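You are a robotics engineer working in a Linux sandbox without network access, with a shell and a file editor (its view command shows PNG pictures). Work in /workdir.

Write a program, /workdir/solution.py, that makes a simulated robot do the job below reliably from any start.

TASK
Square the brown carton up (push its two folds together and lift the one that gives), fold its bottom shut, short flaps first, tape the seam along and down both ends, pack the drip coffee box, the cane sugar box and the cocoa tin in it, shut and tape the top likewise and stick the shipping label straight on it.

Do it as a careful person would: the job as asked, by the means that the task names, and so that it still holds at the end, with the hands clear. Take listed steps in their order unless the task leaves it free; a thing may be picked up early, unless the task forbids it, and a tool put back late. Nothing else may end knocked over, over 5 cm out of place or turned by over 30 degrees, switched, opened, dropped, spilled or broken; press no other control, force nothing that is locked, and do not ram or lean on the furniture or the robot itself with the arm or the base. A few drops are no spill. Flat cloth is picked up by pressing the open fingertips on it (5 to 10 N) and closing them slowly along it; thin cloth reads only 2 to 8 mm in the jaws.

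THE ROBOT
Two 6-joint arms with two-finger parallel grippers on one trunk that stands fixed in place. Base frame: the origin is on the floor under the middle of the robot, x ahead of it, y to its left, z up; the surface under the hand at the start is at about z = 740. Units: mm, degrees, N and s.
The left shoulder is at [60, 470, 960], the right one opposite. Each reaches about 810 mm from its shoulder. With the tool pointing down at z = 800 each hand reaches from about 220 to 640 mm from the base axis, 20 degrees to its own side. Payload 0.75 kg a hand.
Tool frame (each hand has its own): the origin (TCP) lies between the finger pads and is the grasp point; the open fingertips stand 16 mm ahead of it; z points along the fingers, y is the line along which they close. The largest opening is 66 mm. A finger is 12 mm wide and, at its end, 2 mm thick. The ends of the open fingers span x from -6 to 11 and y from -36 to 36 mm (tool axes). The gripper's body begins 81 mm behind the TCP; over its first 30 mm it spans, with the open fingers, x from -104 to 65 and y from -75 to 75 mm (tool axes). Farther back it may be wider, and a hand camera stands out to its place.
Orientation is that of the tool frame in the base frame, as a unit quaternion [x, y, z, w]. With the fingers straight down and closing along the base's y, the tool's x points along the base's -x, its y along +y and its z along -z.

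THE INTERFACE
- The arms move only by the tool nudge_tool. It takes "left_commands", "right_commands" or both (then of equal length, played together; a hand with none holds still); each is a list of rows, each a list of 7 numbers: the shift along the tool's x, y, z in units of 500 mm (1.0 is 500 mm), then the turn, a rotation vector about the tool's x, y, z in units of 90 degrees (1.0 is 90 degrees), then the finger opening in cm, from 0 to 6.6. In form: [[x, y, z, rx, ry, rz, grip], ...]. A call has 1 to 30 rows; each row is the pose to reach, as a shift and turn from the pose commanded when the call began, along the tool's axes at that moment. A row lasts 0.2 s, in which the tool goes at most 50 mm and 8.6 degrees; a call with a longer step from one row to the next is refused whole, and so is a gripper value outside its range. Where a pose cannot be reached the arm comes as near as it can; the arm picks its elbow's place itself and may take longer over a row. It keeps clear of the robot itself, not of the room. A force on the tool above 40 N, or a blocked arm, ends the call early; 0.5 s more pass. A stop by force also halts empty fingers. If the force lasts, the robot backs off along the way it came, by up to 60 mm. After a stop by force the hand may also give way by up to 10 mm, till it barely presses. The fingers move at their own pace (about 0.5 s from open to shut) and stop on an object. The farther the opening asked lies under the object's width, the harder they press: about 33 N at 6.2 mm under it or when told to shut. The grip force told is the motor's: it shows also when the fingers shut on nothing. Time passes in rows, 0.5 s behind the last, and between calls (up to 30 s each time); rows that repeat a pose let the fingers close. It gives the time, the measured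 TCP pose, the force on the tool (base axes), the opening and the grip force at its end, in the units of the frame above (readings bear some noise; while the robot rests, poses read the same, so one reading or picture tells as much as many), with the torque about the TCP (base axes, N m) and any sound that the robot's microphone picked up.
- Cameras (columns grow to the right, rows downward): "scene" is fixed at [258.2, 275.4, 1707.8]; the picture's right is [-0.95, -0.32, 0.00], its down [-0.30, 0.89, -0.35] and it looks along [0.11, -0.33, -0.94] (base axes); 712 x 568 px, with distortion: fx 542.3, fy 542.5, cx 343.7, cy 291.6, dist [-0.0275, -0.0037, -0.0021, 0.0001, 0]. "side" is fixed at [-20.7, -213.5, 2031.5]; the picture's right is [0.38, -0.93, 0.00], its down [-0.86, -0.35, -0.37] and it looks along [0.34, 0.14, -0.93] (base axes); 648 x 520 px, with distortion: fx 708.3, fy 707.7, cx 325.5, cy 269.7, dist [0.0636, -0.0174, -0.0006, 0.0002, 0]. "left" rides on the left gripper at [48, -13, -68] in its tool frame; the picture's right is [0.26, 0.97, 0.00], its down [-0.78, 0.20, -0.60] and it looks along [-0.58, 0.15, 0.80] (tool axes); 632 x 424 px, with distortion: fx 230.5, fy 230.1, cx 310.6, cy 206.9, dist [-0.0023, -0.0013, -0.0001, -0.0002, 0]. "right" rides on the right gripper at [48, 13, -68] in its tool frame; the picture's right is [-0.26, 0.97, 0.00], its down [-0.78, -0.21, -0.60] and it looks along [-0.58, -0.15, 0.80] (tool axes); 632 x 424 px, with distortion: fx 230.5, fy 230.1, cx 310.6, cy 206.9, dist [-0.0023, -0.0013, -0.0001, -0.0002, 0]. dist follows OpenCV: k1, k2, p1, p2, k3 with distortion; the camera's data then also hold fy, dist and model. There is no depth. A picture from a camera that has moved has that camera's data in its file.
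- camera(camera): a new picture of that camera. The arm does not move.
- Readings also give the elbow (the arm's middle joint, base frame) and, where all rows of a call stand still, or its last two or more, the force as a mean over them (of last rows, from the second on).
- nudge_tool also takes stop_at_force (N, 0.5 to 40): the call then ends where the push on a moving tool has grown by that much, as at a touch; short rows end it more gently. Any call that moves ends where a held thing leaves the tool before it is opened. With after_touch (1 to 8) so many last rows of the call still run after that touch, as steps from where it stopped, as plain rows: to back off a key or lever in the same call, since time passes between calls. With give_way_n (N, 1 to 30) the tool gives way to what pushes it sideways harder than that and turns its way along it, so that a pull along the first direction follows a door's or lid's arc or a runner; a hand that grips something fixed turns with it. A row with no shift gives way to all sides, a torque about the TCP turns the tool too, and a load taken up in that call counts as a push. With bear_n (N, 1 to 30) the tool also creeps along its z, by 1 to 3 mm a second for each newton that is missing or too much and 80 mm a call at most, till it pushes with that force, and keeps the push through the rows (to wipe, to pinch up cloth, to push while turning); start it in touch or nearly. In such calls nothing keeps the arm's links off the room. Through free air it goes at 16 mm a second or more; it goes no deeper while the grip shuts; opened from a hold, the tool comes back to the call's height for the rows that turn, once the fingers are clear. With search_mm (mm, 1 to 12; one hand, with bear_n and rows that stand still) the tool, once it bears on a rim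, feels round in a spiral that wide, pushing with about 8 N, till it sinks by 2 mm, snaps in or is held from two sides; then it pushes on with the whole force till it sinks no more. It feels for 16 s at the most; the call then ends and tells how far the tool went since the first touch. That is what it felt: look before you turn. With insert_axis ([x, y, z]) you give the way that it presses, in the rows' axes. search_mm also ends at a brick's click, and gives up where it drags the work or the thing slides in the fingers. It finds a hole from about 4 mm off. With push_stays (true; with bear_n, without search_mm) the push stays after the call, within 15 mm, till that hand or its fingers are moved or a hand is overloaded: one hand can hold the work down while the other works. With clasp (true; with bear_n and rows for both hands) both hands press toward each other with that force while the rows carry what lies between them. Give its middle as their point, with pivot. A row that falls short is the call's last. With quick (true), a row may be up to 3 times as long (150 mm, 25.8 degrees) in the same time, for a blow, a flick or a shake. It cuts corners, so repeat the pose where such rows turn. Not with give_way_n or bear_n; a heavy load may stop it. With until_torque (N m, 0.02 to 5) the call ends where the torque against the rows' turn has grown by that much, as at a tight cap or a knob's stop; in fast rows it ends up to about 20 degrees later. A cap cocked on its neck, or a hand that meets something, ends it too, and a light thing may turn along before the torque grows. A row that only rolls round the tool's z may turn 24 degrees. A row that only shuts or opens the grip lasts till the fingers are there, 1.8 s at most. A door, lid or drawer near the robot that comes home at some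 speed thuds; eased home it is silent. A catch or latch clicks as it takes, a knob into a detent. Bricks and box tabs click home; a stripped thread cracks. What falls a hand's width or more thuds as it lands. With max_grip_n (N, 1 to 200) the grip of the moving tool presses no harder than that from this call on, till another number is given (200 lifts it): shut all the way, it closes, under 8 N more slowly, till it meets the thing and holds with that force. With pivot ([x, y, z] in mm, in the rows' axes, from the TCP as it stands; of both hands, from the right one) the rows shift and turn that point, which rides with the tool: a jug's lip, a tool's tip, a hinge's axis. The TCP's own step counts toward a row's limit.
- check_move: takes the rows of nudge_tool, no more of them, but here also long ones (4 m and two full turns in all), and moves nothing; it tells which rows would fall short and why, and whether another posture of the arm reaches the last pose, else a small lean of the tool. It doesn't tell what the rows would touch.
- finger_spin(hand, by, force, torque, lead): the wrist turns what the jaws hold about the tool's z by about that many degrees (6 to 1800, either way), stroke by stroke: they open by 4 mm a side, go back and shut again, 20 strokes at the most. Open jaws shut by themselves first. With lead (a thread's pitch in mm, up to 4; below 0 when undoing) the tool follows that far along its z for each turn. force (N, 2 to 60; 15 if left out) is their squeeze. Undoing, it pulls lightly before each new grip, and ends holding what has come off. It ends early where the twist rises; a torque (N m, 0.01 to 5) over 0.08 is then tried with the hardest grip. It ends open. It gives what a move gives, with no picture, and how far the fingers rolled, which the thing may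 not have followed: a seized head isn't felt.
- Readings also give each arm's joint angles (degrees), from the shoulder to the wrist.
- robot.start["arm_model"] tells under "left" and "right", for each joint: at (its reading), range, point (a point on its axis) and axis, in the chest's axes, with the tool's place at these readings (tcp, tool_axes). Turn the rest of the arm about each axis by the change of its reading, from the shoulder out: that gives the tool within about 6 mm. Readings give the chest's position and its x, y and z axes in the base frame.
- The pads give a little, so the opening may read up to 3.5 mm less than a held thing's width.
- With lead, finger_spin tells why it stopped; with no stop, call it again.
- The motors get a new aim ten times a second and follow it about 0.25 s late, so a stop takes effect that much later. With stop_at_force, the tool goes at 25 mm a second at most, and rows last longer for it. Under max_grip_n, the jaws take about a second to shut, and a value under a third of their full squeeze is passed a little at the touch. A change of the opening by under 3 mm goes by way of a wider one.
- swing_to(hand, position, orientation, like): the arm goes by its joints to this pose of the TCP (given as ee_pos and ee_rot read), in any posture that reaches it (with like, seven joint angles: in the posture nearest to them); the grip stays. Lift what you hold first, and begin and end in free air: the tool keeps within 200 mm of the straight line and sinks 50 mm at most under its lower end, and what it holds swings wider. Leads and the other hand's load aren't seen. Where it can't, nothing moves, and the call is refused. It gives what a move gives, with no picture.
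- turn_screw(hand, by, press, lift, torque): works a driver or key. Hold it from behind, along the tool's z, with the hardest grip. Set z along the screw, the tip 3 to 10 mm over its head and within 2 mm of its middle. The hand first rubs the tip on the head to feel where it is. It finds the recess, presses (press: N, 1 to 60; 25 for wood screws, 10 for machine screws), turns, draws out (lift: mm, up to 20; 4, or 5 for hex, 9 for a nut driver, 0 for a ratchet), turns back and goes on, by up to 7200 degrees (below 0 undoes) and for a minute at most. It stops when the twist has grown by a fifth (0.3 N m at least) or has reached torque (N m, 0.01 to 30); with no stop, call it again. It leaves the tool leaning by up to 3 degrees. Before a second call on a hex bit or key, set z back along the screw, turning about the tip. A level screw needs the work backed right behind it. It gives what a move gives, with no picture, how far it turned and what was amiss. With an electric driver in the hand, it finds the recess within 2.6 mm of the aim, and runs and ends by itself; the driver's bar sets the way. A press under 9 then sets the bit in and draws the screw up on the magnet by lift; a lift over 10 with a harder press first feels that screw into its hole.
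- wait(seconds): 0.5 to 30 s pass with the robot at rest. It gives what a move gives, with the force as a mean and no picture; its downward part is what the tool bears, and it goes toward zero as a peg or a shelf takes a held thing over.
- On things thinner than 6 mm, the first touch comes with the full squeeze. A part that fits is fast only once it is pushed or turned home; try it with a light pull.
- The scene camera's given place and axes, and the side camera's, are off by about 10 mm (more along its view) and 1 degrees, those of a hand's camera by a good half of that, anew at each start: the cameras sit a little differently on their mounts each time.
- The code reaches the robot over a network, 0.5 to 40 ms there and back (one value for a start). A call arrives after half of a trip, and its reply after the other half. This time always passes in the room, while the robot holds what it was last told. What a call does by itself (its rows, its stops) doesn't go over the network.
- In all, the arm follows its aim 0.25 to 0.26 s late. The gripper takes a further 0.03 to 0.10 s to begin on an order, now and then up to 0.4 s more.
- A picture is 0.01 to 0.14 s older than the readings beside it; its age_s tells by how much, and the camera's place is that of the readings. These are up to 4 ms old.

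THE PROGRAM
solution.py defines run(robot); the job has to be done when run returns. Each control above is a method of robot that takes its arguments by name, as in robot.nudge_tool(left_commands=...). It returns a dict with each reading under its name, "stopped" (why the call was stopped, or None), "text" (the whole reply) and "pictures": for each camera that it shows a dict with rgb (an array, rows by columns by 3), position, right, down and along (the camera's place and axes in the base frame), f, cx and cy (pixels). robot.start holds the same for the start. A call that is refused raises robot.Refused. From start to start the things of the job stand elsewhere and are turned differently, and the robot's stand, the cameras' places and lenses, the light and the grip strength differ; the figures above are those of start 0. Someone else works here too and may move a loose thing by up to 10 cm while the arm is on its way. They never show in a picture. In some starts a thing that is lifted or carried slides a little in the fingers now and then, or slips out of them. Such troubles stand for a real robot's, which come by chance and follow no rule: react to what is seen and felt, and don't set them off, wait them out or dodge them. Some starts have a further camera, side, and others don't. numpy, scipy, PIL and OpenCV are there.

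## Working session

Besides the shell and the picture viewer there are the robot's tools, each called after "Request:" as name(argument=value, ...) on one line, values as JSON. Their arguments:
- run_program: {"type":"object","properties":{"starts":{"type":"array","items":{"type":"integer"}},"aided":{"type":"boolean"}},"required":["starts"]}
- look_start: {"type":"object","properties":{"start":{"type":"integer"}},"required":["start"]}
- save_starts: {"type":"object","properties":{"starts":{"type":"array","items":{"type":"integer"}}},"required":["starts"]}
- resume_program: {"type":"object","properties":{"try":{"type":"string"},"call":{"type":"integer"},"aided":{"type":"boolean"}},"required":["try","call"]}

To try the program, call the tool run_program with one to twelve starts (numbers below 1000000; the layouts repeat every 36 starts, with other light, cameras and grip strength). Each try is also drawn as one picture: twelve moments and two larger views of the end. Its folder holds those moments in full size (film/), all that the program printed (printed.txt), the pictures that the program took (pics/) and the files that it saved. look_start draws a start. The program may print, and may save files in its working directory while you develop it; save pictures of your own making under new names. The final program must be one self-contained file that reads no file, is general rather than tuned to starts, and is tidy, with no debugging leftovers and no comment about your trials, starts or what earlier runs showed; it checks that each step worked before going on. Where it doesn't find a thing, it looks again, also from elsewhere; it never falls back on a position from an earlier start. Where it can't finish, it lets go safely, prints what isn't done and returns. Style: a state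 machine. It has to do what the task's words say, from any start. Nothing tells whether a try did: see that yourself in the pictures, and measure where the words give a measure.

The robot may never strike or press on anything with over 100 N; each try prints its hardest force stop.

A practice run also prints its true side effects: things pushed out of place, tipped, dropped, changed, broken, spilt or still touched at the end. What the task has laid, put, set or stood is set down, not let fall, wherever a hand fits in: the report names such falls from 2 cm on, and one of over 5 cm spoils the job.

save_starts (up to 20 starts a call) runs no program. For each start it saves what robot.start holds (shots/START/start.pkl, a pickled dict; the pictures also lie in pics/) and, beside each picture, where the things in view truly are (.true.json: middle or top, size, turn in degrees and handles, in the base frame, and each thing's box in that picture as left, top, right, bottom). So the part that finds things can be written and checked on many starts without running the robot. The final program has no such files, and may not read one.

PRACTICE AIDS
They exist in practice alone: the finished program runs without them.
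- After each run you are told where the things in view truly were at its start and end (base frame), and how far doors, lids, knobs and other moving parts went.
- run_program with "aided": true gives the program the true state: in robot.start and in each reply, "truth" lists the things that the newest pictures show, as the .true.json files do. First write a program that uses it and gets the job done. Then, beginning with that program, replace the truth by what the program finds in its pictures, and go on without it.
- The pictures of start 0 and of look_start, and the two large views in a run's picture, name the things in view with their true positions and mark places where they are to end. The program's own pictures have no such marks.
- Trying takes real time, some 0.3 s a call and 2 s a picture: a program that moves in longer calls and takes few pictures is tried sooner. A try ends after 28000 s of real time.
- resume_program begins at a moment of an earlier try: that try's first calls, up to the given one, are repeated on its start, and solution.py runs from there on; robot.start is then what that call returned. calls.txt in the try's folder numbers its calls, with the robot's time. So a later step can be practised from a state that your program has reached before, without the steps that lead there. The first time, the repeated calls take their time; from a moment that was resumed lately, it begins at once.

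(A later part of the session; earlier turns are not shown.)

```bash
cd /workdir; ls; wc -l dev/*.py; cat dev/s5.py; cat dev/e16.py
```

```text
dev
pics
runs
shots
solution.py
start0
tools
view
   23 dev/e1.py
   10 dev/e10.py
    7 dev/e11.py
   15 dev/e12.py
   15 dev/e13.py
   21 dev/e14.py
    7 dev/e15.py
   10 dev/e16.py
   31 dev/e2.py
   63 dev/e3.py
  109 dev/e4.py
   85 dev/e5.py
   15 dev/e6.py
   53 dev/e7.py
   13 dev/e8.py
   14 dev/e9.py
  135 dev/lib0.py
  176 dev/lib1.py
   53 dev/plan.py
   44 dev/s1.py
   57 dev/s2.py
   78 dev/s3.py
   51 dev/s4.py
  113 dev/s5.py
    2 dev/t.py
 1200 total
GRIP=V(-197,33,0); GUNW=V(-130,45,0)
def gunaxes(t,psi):
    co,si=cs(psi); gx=-t*co-Z*si; gy=-t*si+Z*co; return np.column_stack([gx,gy,np.cross(gx,gy)])
def seam_path(B,down=55):
    """roller centre, lean, outward normal"""
    t=-B.u; e=108.5; r=12; P=[]
    at=lambda s,h:B.c+t*s+Z*(h+5.2)
    for h in np.linspace(-down,0,6): P.append((at(-e-r,h),118,-t))
    for a in(22,45,68): co,si=cs(a); P.append((at(-e-r*co,r*si),118,-t*co+Z*si))
    for s in np.linspace(-e,e,19): P.append((at(s,r),I(s,[-e,-20,e-10],[118,105,42]),Z))
    for a in(22,45,68): co,si=cs(a); P.append((at(e+r*si,r*co),42,t*si+Z*co))
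    for h in np.linspace(0,-down,6): P.append((at(e+r,h),42,t))
    return P
def held(p,G,gin,F=(0,0,0)): return p+G@gin[0],G@gin[1],0,np.asarray(F,float)
def gun_true(b,guess):
    g=b.now['red tape gun']; c=V(*g['centre']); h=V(*g['handles'][0])
    def res(x):
        R=Rot.from_rotvec(x).as_matrix()@guess
        return np.r_[c+R@V(-93.3,-17.2,0)-h,100*(R[:,2]@guess[:,1])]
    R=Rot.from_rotvec(least_squares(res,np.zeros(3)).x).as_matrix()@guess
    return c+R@V(141.5,-50.5,0),R
def gunin(b,gin,tag=''):
    if DRY or 'red tape gun' not in b.now: return gin
    p,R=b.pose('right'); o,G=gun_true(b,R@pitched(0,90,180).T); new=G.T@(p-o),G.T@R
    print('  gun',tag,'roller',o,'tcp in gun',new[0],'turn',rvec(new[1]@pitched(0,90,180).T),b.last['right_finger_gap'],[ (n,t) for n,t in b.now.items() if 'tape' in n and 'gun' not in n]); return new
def hold_gun(a,gin): a.tip=-gin[1].T@gin[0]; a.load=(gin[1].T@(GUNW-gin[0]),3.5)
def gun_lift(o,G,gin,roll=72):
    w=[held(o,G,gin)]; G=rot(Z,90); o=V(545,-470,o[2])-G@GRIP; e=V(-108,113,-29)
    for r in np.linspace(0,roll,11): A=G@rot(X,-r); w.append(held(o+G@e-A@e+Z*(2+r/30),A,gin))
    w.append(raised(w[-1],V(10,0,60)))
    w.append((V(520,-470,1060),pitched(0,0,0),0,np.zeros(3)))
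    return w
def gshow(b,tag):
    if DRY: return
    b.look('right'); b.wait(.5); g=b.now.get('red tape gun')
    if not g: print('  no gun'); return
    p,R=b.pose('right'); c=R.T@(V(*g['centre'])-p); h=R.T@(V(*g['handles'][0])-p); d=c-h
    print('  ',tag,'h',h,'pivot %.1f'%math.degrees(math.atan2(d[2],d[0])),'inplane %.1f'%math.degrees(math.asin(d[1]/np.linalg.norm(d))),b.last['right_finger_gap'],b.last['right_gripper_force'])
def pick_gun(b):
    g=b.T['red tape gun']; G=rot(Z,g['yaw']); o=V(*g['centre'])+G@V(141.5,-50.5,0); a=b.R; a.tip=V(0,0,16)
    gin=(GRIP+V(0,0,-10),pitched(0,90,180)); w=gun_lift(o,G,gin); op=lambda k,d:(k[0]+d*Z,k[1],44,k[3])
    r,=enter(b,right=[[op(w[0],130),op(w[0],40),op(w[0],10)]+w])
    for i in range(3): b.play(right=a.line(*r[i],step=15))
    b.play(right=a.line(*op(w[0],-11),step=5)); z=b.at('right')[2]; print('table at',z)
    w=gun_lift(o+Z*(0 if DRY else z-740),G,gin); r=r[:3]+w
    b.play(right=a.line(*op(w[0],0),n=3))
    b.play(right=a.line(g=0,n=5)); b.play(right=a.line(*r[4],step=15)); run2(b,None,r,5,15,'rolled'); hold_gun(a,gin)
    for i in(15,16): run2(b,None,r,i,i+1,'lift')
    gshow(b,'lift')
    gin=gunin(b,gin); hold_gun(a,gin); return gin

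class Roller:
    """the gun's roller in the seam's plane: along, height, lean, push along, push down"""
    def __init__(s,b,B,gin):
        s.b,s.B,s.gin0,s.t=b,B,gin,-B.u; s.top=B.c+5.5*Z; s.gap=b.last['right_finger_gap']; s.sign=0; s.off=np.zeros(3); s.key=None; s.gin=gin
    def update(s):
        r=s.b.last; m=V(*r['right_ft_torque'])@s.B.v
        if abs(m)>.45: s.sign=np.sign(m)
        s.pry=s.sign*math.degrees(max(0,r['right_finger_gap']-s.gap-.2)/22)
        s.gin=s.gin0[0],rot(Z,PRY*s.pry)@s.gin0[1]; hold_gun(s.b.R,s.gin)
    @property
    def at(s):
        d=s.b.at('right')+s.off-s.top
        return V(d@s.t,d[2])
    def go(s,tag,*K,n=1,step=10):
        b=s.b; a=b.R; P=[]; b.heard=[]
        for y in K:
            x=V(*(y if s.key is None else s.key)); y=V(*y); s.key=y; m=max(n,math.ceil(max(np.hypot(*(y-x)[:2])/step,abs(y[2]-x[2])/4)))
            for k in range(1,m+1): al,h,psi,fs,fz=x+(y-x)*k/m; P.append(held(s.top-s.off+s.t*al+Z*h,gunaxes(s.t,psi),s.gin,fs*s.t-fz*Z))
        b.play(right=a.line(*P[0],step=25)+P[1:]); s.update()
        if DRY: b.show(tag)
        elif 'red tape gun' in b.now:
            p,R=b.pose('right'); o,G=gun_true(b,R@pitched(0,90,180).T); o=o-s.top
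            print(b.n,tag,'true %.0f %.0f v %.0f psi %.0f'%(o@s.t,o[2],o@s.B.v,math.degrees(math.atan2(-G[2,0],-G[:,0]@s.t))),'est %.0f %.0f'%tuple(s.at),'want',*np.round(s.key).astype(int),'M %.2f'%(V(*b.last['right_ft_torque'])@s.B.v),'pry %.1f'%s.pry,*b.heard)
        return b.heard
    def fix(s,along=None,height=None):
        if along is not None: s.off=s.off+s.t*(along-s.at[0])
        if height is not None: s.off=s.off+Z*(height-s.at[1])
PRY=1
def tape(b,B,gin,p0=145,fw=5,ft=5):
    a=b.R; e=120.5; r=Roller(b,B,gin); r.go('before',(-e-35,-60,p0,0,0)); b.look('right'); b.wait(.5); gin=gunin(b,gin,'before'); r=Roller(b,B,gin); r.update(); r.key=(-e-35,-60,p0,0,0)
    r.go('touch',(-e,-60,p0,0,0),(-e,-60,p0,2,0),n=2); r.fix(along=-e); h=-60
    for f in(2,3,4,5,6,7):
        if 'rip' in r.go('try',(-e,h,p0,f,0),(-e,h+8,p0,f,-1),n=2): fw=f; break
        r.go('back',(-e,h,p0,f,0))
    while r.at[0]<-e+10 and h<50 and not DRY: h+=12; r.go('up',(-e,h,p0,fw+.5,-1.5),n=2)
    r.go('on top',(-100,12,125,0,2),n=3); r.go('upright',(-100,12,92,0,3)); r.fix(height=12); r.go('press',(-100,12,92,0,ft)); b.look('left')
    s=-100
    while 'rip' not in r.go('run',(-45,12,92,1,ft)) and not DRY:
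        s-=6
        if s<-125: return
        r.go('return',(s,12,92,0,ft))
        if r.at[1]<8: r.fix(along=-117); r.go('climb',(-117,20,92,0,0),(-102,20,92,0,0),(-102,12,92,0,ft),n=2)
    r.go('half',(-20,12,92,1,ft))
    L=b.L; mid=V(0,0,16); hd=head(B.u)-58
    b.play(L.line(*hand(L,B.at(-55,0,40),mid,None,45,0,66),step=12)); cstate(b,'left off')
    b.play(L.line(*hand(L,B.at(-70,90,60),mid,hd,32,0,0))); b.play(L.line(*hand(L,B.at(0,62,25),mid,hd,32,0,0))); b.play(L.line(*hand(L,B.at(0,62,6),mid,hd,32,0,0,-10*Z),step=6)); b.show('pin',end=''); cstate(b)
    r.go('run',(70,12,80,1,ft)); r.fix(height=12); s=70
    while r.at[1]>7 and s<150 and not DRY: s+=8; r.go('edge',(s,12,80,1,ft),n=2)
    r.fix(along=117); r.go('lift',(117,22,80,0,0),n=2); r.go('lean',(95,22,28,0,0)); r.go('touch',(95,12,28,0,2.5),n=3); r.fix(height=12)
    r.go('over',(95,18,28,0,0),(e+12,18,28,0,0),(e+10,-6,28,0,0)); r.go('wall',(e,-6,28,-2,0),n=3); r.fix(along=e); h=-6
    while True:
        r.go('press',(e,h,28,-fw,0),n=2); r.go('press',(e,h,28,-fw,0),n=2)
        snd=r.go('down',(e,-30,28,-fw,1))+r.go('down',(e,-54,28,-fw,1))
        if 'rip' in snd or 'snap' in snd or h>10 or DRY: break
        h+=8
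    b.look('side')
    for psi in range(34,65,6):
        if 'snap' in r.go('cut',(e,-54,psi,-fw,1)): break
    r.go('away',(e+40,-55,psi,0,0)); r.go('away',(e+60,60,70,0,0),step=20); b.look('side')
    b.play(L.by(60*Z,F=(0,0,0),g=66)); cstate(b); b.play(right=a.line(a.p+V(100,-350,60),pitched(30,0,0)))
    enter(b,[[hand(L,B.at(-150,0,40),mid,None,80,0,66)]]); b.look('left'); b.look('scene')
    return gin
def run(robot):
    b=resume(robot,'033_start120',68)
    try:
        c2=V(368,-63,866.5); H=-54; b.things=[]
        for a in(b.L,b.R): joints(b,a.h,a.q.copy())
        c,u=pose(b,c2,H); cstate(b); straddle(b,Box(c,u,913),7); c,u=pose(b,c2,H)
        assert DRY or min(b.T[f'brown carton {s} bottom flap']['now'] for s in('front','back'))>80
        B=Box(c,u,913); b.things=[(B.c,head(u),(108,78),925)]
        gin=pick_gun(b); tape(b,B,gin)
    finally: finish(b)
```

```bash
cd /workdir; cat dev/lib1.py; cat dev/plan.py
```

```text
import re, math, pickle, json, os, builtins
import numpy as np
import cv2
from scipy.spatial.transform import Rotation as Rot
from scipy.optimize import least_squares
np.set_printoptions(precision=1, suppress=True, linewidth=170)
_out=open('out.txt','a',buffering=1) if 'runs' in os.getcwd() else None
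def print(*a,**k): builtins.print(*a,file=_out,**k)
DRY=False
def V(*a): return np.array(a, float)
def unit(v): v=np.asarray(v,float); return v/np.linalg.norm(v)
def rot(axis, deg): return Rot.from_rotvec(unit(axis)*math.radians(deg)).as_matrix()
X,Y,Z=np.eye(3)
def rvec(R): return np.degrees(Rot.from_matrix(R).as_rotvec())
def turn(v): return Rot.from_rotvec(np.radians(v)).as_matrix()
def slerp(A,B,t): return A@turn(rvec(A.T@B)*t)
def cs(a): return math.cos(math.radians(a)),math.sin(math.radians(a))
SH={'left':V(60,470,960),'right':V(60,-470,960)}
SG={'left':-1,'right':1}
LU=math.hypot(300,60); AU=math.degrees(math.atan2(60,300)); LF=300.; LT=199.8
R0=np.column_stack([-Z,Y,X])
LO=V(-175,-104,2,-175,-105,-175); HI=V(175,70,178,175,126,175)
def pitched(head,down,roll=0): return rot(Z,head)@rot(Y,down)@rot(X,roll)@R0
def chain(h,q):
    s=SG[h]; A=rot(Z,s*q[0]); ay=A@Y
    A=A@rot(Y,q[1]); e=SH[h]+A@V(60,0,300)
    A=A@rot(Y,q[2]-90); f=A@X; w=e+LF*f
    A=A@rot(X,s*q[3]); by=A@Y; A=A@rot(Y,q[4])@rot(X,s*q[5])
    return w+LT*A@X, A@R0, np.array([s*Z,ay,ay,s*f,by,s*A@X]), np.array([SH[h],SH[h],e,w,w,w])
def fk(h,q): return chain(h,q)[:2]
def iks(h,p,R):
    s=SG[h]; w=p-LT*R[:,2]-SH[h]
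    q0=math.degrees(math.atan2(w[1],w[0])); r=math.hypot(w[0],w[1]); d=np.linalg.norm(w)
    if d>LU+LF-1 or d<60: return []
    a=math.degrees(math.acos((LU**2+d*d-LF**2)/(2*LU*d))); b=math.degrees(math.acos((LU**2+LF**2-d*d)/(2*LU*LF)))
    q1=90-math.degrees(math.atan2(w[2],r))-a-AU; q2=180-b+AU
    e=Rot.from_matrix((rot(Z,q0)@rot(Y,q1+q2-90)).T@R@R0.T).as_euler('XYX',degrees=True)
    return [V(s*q0,q1,q2,s*k[0],k[1],s*k[2]) for k in (e,V((e[0]+360)%360-180,-e[1],(e[2]+360)%360-180))]
def ik(h,p,R,near):
    c=[near+(q-near+180)%360-180 for q in iks(h,p,R)]
    if not c: raise RuntimeError(f'unreachable {h} {p}')
    return min(c,key=lambda q:np.abs(q-near).sum())
SAG=np.array([[0,0,0,0],[.19,.64,.16,.43],[0,.57,.05,.38],[0,0,.92,0],[0,0,.55,-.16],[0,0,0,0]])/300
FRIC=V(.34,.13,.36,.22,.18,.42); FRIC_LOAD=V(0,.51,.36,0,0,0); GIVE=V(.76,.32,.29,.92,.51,2.)/1000
def joint_model(h,q):
    p,R,ax,pt=chain(h,q); mass=np.array([pt[2],pt[3],p,p+100*R[:,0]])
    F=np.einsum('jk,jmk->jm',ax,np.cross(mass[None]-pt[:,None],-Z)); F[:,3]-=F[:,2]
    sag=(F*SAG).sum(1)
    return sag,FRIC+FRIC_LOAD*abs(sag),p,R,ax,pt
class Arm:
    def __init__(s,h,r):
        s.h=h; s.q=np.delete(V(*r[h+'_joint angles']),2); s.dir=np.zeros(6); s.g=66.; s.F=np.zeros(3); s.tip=V(0,0,16); s.load=None
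        s.p,s.R=fk(h,s.q); s.cmd=(s.p,s.R)
    def command(s,q,F):
        sag,fr,p,R,ax,pt=joint_model(s.h,q)
        tau=(ax*np.cross(p+R@s.tip-pt,F)).sum(1)
        if s.load is not None: tau+=(ax*np.cross(p+R@s.load[0]-pt,s.load[1]*Z)).sum(1)
        return q-sag+fr*s.dir+GIVE*tau
    def step(s,p,R,g,F):
        q=ik(s.h,p,R,s.q); s.dir=np.clip(s.dir+(q-s.q)/.08,-1,1); s.q=q; s.p,s.R,s.g,s.F=p,R,g,F
        s.worst=max(getattr(s,'worst',0),np.linalg.norm(p-LT*R[:,2]-SH[s.h]))
        if (q<LO).any() or (q>HI).any(): print('LIMIT',s.h,q)
        return (*fk(s.h,s.command(q,F)),g)
    def line(s,p=None,R=None,g=None,F=None,step=30,deg=6,n=1,frm=None):
        p0,R_,g0,F0=frm or (s.p,s.R,s.g,s.F)
        p=p0 if p is None else np.asarray(p,float); R=R_ if R is None else R; g=g0 if g is None else g; F=F0 if F is None else np.asarray(F,float)
        n=max(n,math.ceil(max(np.linalg.norm(p-p0)/step,np.linalg.norm(rvec(R_.T@R))/deg,np.linalg.norm(F-F0)/4)))
        return [(p0+(p-p0)*k/n,slerp(R_,R,k/n),g,F0+(F-F0)*k/n) for k in range(1,n+1)]
    def by(s,d,**k): return s.line(s.p+np.asarray(d,float),**k)
    def to(s,P,R=None,**k):
        R=s.R if R is None else R
        return s.line(np.asarray(P,float)-R@s.tip,R,**k)
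    @property
    def P(s): return s.p+s.R@s.tip
class Bot:
    def __init__(s,robot,arms=None):
        s.r=robot; s.last=dict(robot.start); s.n=0; s.pics={}; s.log=[]; s.T={}
        s.arm=arms or {h:Arm(h,s.last) for h in SH}; s.L=s.arm['left']; s.R=s.arm['right']; s.note()
    def note(s):
        t=s.last.get('truth') or []
        if isinstance(t,dict): t=t['things']
        s.now={x['name']:x for x in t}; s.T.update(s.now)
    def pose(s,h): return (s.arm[h].p,s.arm[h].R) if DRY else (V(*s.last[h+'_ee_pos']), Rot.from_quat(s.last[h+'_ee_rot']).as_matrix())
    def at(s,h): p,R=s.pose(h); return p+R@s.arm[h].tip
    def err(s,h): return s.at(h)-s.arm[h].P
    def force(s,h): return V(*s.last[h+'_contact_force'])
    def took(s,r):
        s.n+=1; s.last.update(r); s.pics.update(r.get('pictures') or {}); s.note()
        s.log.append((s.n,{h:dict(a.__dict__) for h,a in s.arm.items()},{k:v for k,v in r.items() if k!='pictures'}))
        s.heard=getattr(s,'heard',[])+[w.strip() for l in re.findall('heard: (.*)',r['text']) for w in l.split(',')]
        for l in r['text'].split('\n'):
            if re.search('sound|hear|micro',l): 'rip' in l or 'snap' in l or print('   SOUND',l[:120])
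        return r
    def play(s,left=None,right=None,**kw):
        paths={h:v for h,v in (('left',left),('right',right)) if v}
        n=max(len(v) for v in paths.values()); rows={h:[] for h in paths}; prev={h:s.arm[h].cmd for h in paths}
        for k in range(n):
            nxt={h:s.arm[h].step(*v[min(k,len(v)-1)]) for h,v in paths.items()}
            m=max(math.ceil(max(np.linalg.norm(nxt[h][0]-prev[h][0])/49,np.linalg.norm(rvec(prev[h][1].T@nxt[h][1]))/8.5,.1)) for h in paths)
            for h in paths:
                rows[h]+=[(prev[h][0]+(nxt[h][0]-prev[h][0])*j/m,slerp(prev[h][1],nxt[h][1],j/m),nxt[h][2]) for j in range(1,m+1)]
            prev=nxt
        return s.send(rows,**kw)
    def send(s,rows,tough=False,**kw):
        n=len(next(iter(rows.values()))); per=math.ceil(n/math.ceil(n/30))
        for i in range(0,n,per):
            a={}
            for h,v in rows.items():
                p0,R_=s.arm[h].cmd
                a[h+'_commands']=[list(map(float,np.r_[R_.T@(p-p0)/500, rvec(R_.T@R)/90, g/10])) for p,R,g in v[i:i+per]]
                s.arm[h].cmd=v[i:i+per][-1][:2]
            r=s.took(s.r.nudge_tool(**a,**kw))
            if r['stopped']:
                print('STOP',s.n,r['stopped'][:110]); m=re.search(r'row (\d+)',r['stopped']); k=i+(int(m.group(1)) if m else 1)-1
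                rest={}
                for h,A in s.arm.items():
                    old=A.cmd; q=np.delete(V(*r[h+'_joint angles']),2); d=A.dir; A.dir=0*d; A.cmd=fk(h,A.command(q,np.zeros(3))); A.dir=d
                    if h not in rows: rest[h]=[(*old,A.g)]
                    elif tough: rest[h]=rows[h][min(k+1,n-1):]
                    else: A.q=q; A.p,A.R=fk(h,q); A.dir=0*d; A.F=np.zeros(3)
                if rest:
                    m=max(map(len,rest.values()))
                    for h,v in rest.items():
                        p0,R_=s.arm[h].cmd; rest[h]=[(p0+(v[0][0]-p0)*t,slerp(R_,v[0][1],t),v[0][2]) for t in(.25,.5,.75)]+v+v[-1:]*(m-len(v))
                    s.send(rest,tough=False,**kw)
                break
        return r
    def go(s,h,P=None,R=None,kw={},**k):
        a=s.arm[h]; return s.play(**{h:a.to(a.P if P is None else P,R,**k)},**kw)
    def by(s,h,d,kw={},**k): return s.play(**{h:s.arm[h].by(d,**k)},**kw)
    def swing(s,h,P,R,near=None):
        a=s.arm[h]; p=np.asarray(P,float)-R@a.tip
        c=[q for q in iks(h,p,R) if (q>LO+3).all() and (q<HI-3).all()]
        if not c: raise RuntimeError(f'no posture {h} {p} {iks(h,p,R)}')
        q=min(c,key=lambda q:np.abs(q[3:]-(V(0,40,0) if near is None else near)).sum())
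        a.dir=np.sign(q-a.q); a.q=q; a.p,a.R,a.F=p,R,np.zeros(3); qc=a.command(q,a.F); a.cmd=fk(h,qc)
        return s.took(s.r.swing_to(hand=h,position=list(map(float,a.cmd[0])),orientation=list(map(float,Rot.from_matrix(a.cmd[1]).as_quat())),like=list(map(float,np.insert(qc,2,0)))))
    def look(s,c): return s.took(s.r.camera(camera=c))['pictures'][c]
    def wait(s,t): return s.took(s.r.wait(seconds=t))
    def show(s,tag='',hs='lr',end='\n'):
        print(f'[{s.n}] {tag}',*[f'{h[0]} {s.at(h)} e{s.err(h)} F{np.round(s.force(h)).astype(int)}' for h in SH if h[0] in hs],end=end)
def cstate(b,tag=''):
    T=b.now; c=T.get('brown carton',{})
    s=' '.join(f"{''.join(w[0] for w in n.split()[2:])}={t['now']:.0f}" for n,t in sorted(T.items()) if 'now' in t and 'carton' in n and (abs(t['now'])>0.6) and 'back wall' not in n)
    print(f' <{tag}>',np.array(c.get('centre',[]),int),c.get('yaw'),c.get('tilt'),s)
def finish(b):
    if DRY: return
    pickle.dump(b.log,open('log.pkl','wb')); print('calls',b.n,'t',b.last['time'])
def start_no():
    m=re.search(r'start(\d+)',os.getcwd()); return int(m.group(1)) if m else 0
def resume(robot,tryname,n):
    L=pickle.load(open(f'/workdir/runs/{tryname}/log.pkl','rb')); arms={}; T={}
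    for k,a,r in L:
        t=r.get('truth') or []
        T.update({x['name']:x for x in (t['things'] if isinstance(t,dict) else t)})
        if k==n:
            for h in SH: arms[h]=Arm.__new__(Arm); arms[h].__dict__.update(a[h])
            break
    b=Bot(robot,arms); b.n=n; b.log=[x for x in L if x[0]<=n]; b.T={**T,**b.T}; return b
def ang(b): return b.T['brown carton left wall']['now']
def geom(b):
    p=V(*b.T['brown carton back wall']['pivot']); q=V(*b.T['brown carton left wall']['pivot'])
    return p, q+unit(q-p)*150
def mv(b,h,P,R,g,near=None):
    b.arm[h].g=g
    if b.pose(h)[0][2]>900: b.swing(h,P,R,near)
    else: b.go(h,P,R)
def low(R,g=0):
    c=[V(x,y,16) for x in(-5,5) for y in(-2-g/2,2+g/2)]; m=min((R@k)[2] for k in c)
    return np.mean([k for k in c if (R@k)[2]<m+.3],0)
def land(b,hs,P,R,g=0):
    for h,p,r in zip(hs,P,R): b.arm[h].tip=low(r,g); mv(b,h,V(*p,790),r,g)
    b.play(**{h:b.arm[h].to(V(*p,752),step=20,n=4) for h,p in zip(hs,P)})
    b.play(**{h:b.arm[h].to(V(*p,735),step=6) for h,p in zip(hs,P)})
    return {h:b.at(h)[2] for h in hs}
def way(a,P,R,g=None,F=None): return (P-R@a.tip,R,a.g if g is None else g,np.zeros(3) if F is None else np.asarray(F,float))
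HAND=np.array([[0,0,16],[0,36,16],[0,-36,16],[0,75,-90],[0,-75,-90],[-104,0,-100],[65,0,-85],[0,0,-200]],float)
def dense(path,deg=8,mm=40):
    out=[path[0][:2]]
    for a,e in zip(path,path[1:]):
        n=math.ceil(max(np.linalg.norm(e[0]-a[0])/mm,np.linalg.norm(rvec(a[1].T@e[1]))/deg,1e-3))
        out+=[(a[0]+(e[0]-a[0])*k/n,slerp(a[1],e[1],k/n)) for k in range(1,n+1)]
    return out
def room(h,path,q):
    """least distance (degrees, or 2 mm of reach) from a limit along a path begun in posture q"""
    m=30.
    for p,R in dense(path):
        d=LU+LF-np.linalg.norm(p-LT*R[:,2]-SH[h])
        if d<2: return -100+d
        n=ik(h,p,R,q); m=min(m,d/2,(n-LO).min(),(HI-n).min(),45-abs(n-q).max()); q=n
    return m
def posture(h,paths,now=None):
    """the path and the first posture with the most room; earlier paths are preferred"""
    best=(-999,paths[0],None)
    for i,path in enumerate(paths):
        for q in iks(h,*path[0][:2]):
            m=min(room(h,path,q),14)-i*.5-(0 if now is None else abs(q-now).max()/200)
            if m>best[0]: best=(m,path,q)
    if best[0]<0: print('NO ROOM',h,best[0],best[2])
    if best[2] is None: raise RuntimeError(f'out of reach {h} {paths[0][0][0]}')
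    return best[1],best[2]
def clear(b,h,q0,q1):
    for t in np.linspace(0,1,25)[1:-1]:
        p,R=fk(h,q0+(q1-q0)*t); P=p+HAND@R.T
        if P[:,2].min()<min(845,fk(h,q0)[0][2]-30,fk(h,q1)[0][2]-30): b.why=('low',t,P[P[:,2].argmin()]); return False
        for c,hd,size,top in getattr(b,'things',[]):
            Q=(P-c)@rot(Z,hd)
            if ((abs(Q[:,0])<size[0]+12)&(abs(Q[:,1])<size[1]+12)&(P[:,2]<top+12)).any(): b.why=('thing',t,P[0]); return False
    return True
def joints(b,h,q):
    a=b.arm[h]; a.dir=np.sign(q-a.q); a.q=q; a.p,a.R=fk(h,q); a.F=np.zeros(3); qc=a.command(q,a.F); a.cmd=fk(h,qc)
    return b.took(b.r.swing_to(hand=h,position=list(map(float,a.cmd[0])),orientation=list(map(float,Rot.from_matrix(a.cmd[1]).as_quat())),like=list(map(float,np.insert(qc,2,0)))))
def travel(b,h,q):
    a=b.arm[h]
    if not (abs(q-a.q).max()<70 and clear(b,h,a.q,q)):
        up=lambda w:np.r_[25,-12,88,w[3:]]
        for via in ([np.r_[up(q)[:3],(q+a.q)[3:]/2]],[up(a.q),up(q)]):
            s=[a.q,*via,q]
            if all(clear(b,h,x,y) for x,y in zip(s,s[1:])): break
        else: print('NOT CLEAR',h,b.why,a.q,q)
        for x in via: joints(b,h,x)
    joints(b,h,q)
def enter(b,left=None,right=None):
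    """choose among the paths offered for each hand, and bring the hand to its beginning"""
    out=[]
    for h,paths in(('left',left),('right',right)):
        if paths is None: continue
        path,q=posture(h,paths,b.arm[h].q); travel(b,h,q); out.append(path)
    return out
```

Request:
resume_program(try="033_start120", call=68, aided=true)

```text
start 120: the program ran to its end; ended at 242 s after 93 calls; force stops 0; side effects: mo gun is still touched; picture: runs/038_start120/film.png
truly, at the start (base frame, mm): brown carton middle [433.0, -47.0, 742.0], turned -90.0 degrees; drip coffee box middle [317.0, 152.0, 761.0], turned -160.0 degrees; brown carton inside top [388.0, -47.0, 818.0], turned -90.0 degrees; cane sugar box middle [403.0, 263.0, 755.0], turned -139.0 degrees; cocoa tin middle [599.0, 94.0, 760.0], turned 92.0 degrees; shipping label middle [531.0, 258.0, 815.0], turned -90.0 degrees; brown carton front bottom flap middle [344.0, -47.0, 742.0], turned to 0.0 degrees (shut 90.0, open 0.0); brown carton left bottom flap middle [348.0, -17.0, 748.0], turned to 0.0 degrees (shut 90.0, open 0.0); brown carton back bottom flap middle [344.0, -197.0, 751.0], turned to 0.0 degrees (shut 90.0, open 0.0); brown carton left wall middle [433.0, -17.0, 748.0], turned to 2.0 degrees (shut 90.0, open 0.0); brown carton back wall middle [433.0, -197.0, 751.0], turned to 178.0 degrees (shut 90.0, open 0.0); brown carton left top flap middle [518.0, -17.0, 748.0], turned to 0.0 degrees (shut 90.0, open 0.0); brown carton front top flap middle [522.0, -47.0, 742.0], turned to 0.0 degrees (shut 90.0, open 0.0); brown carton back top flap middle [522.0, -197.0, 751.0], turned to 0.0 degrees (shut 90.0, open 0.0); label feeder middle [564.0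, 258.0, 777.0], turned -90.0 degrees
truly, at the end (base frame, mm): brown carton middle [302.0, -101.0, 866.0], turned -56.0 degrees; drip coffee box middle [317.0, 152.0, 761.0], turned -160.0 degrees; brown carton inside top [365.0, -58.0, 911.0], turned -56.0 degrees; cane sugar box middle [403.0, 263.0, 755.0], turned -139.0 degrees; cocoa tin middle [599.0, 94.0, 760.0], turned 92.0 degrees; shipping label middle [531.0, 258.0, 815.0], turned -90.0 degrees; red tape gun middle [351.0, -234.0, 1178.0], turned 64.0 degrees; brown carton left bottom flap middle [327.0, -2.0, 913.0], turned to 90.0 degrees (shut 90.0, open 0.0); brown carton left wall middle [306.0, 30.0, 866.0], turned to 89.4 degrees (shut 90.0, open 0.0); brown carton front bottom flap middle [333.0, -79.0, 917.0], turned to 90.2 degrees (shut 90.0, open 0.0); brown carton back bottom flap middle [398.0, -37.0, 917.0], turned to 90.3 degrees (shut 90.0, open 0.0); brown carton left top flap middle [306.0, 30.0, 782.0], turned to -0.0 degrees (shut 90.0, open 0.0); brown carton back wall middle [430.0, -16.0, 866.0], turned to 90.6 degrees (shut 90.0, open 0.0); brown carton right bottom flap middle [404.0, -115.0, 913.0], turned to 90.0 degrees (shut 90.0, open 0.0); brown carton front top flap middle [301.0, -101.0, 778.0], turned to -0.7 degrees (shut 90.0, open 0.0); brown carton back top flap middle [429.0, -16.0, 778.0], turned to 2.0 degrees (shut 90.0, open 0.0)
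truly, parts that move: brown carton front bottom flap turns from 90 (shut) to 0 (open) degrees: 0 at the start, 0 to 90.3 on the way, 90.2 at the end; brown carton left bottom flap turns from 90 (shut) to 0 (open) degrees: 0 at the start, 0 to 90 on the way, 90 at the end; brown carton back bottom flap turns from 90 (shut) to 0 (open) degrees: 0 at the start, 0 to 90.3 on the way, 90.3 at the end; brown carton left wall turns from 90 (shut) to 0 (open) degrees: 2 at the start, 2 to 89.4 on the way, 89.4 at the end; brown carton back wall turns from 90 (shut) to 0 (open) degrees: 178 at the start, 90.6 to 178 on the way, 90.6 at the end; brown carton left top flap turns from 90 (shut) to 0 (open) degrees: 0 at the start, 0 to 0 on the way, -0 at the end; brown carton front top flap turns from 90 (shut) to 0 (open) degrees: 0 at the start, -0.7 to 1.7 on the way, -0.7 at the end; brown carton back top flap turns from 90 (shut) to 0 (open) degrees: 0 at the start, -0.7 to 3 on the way, 2 at the end
```

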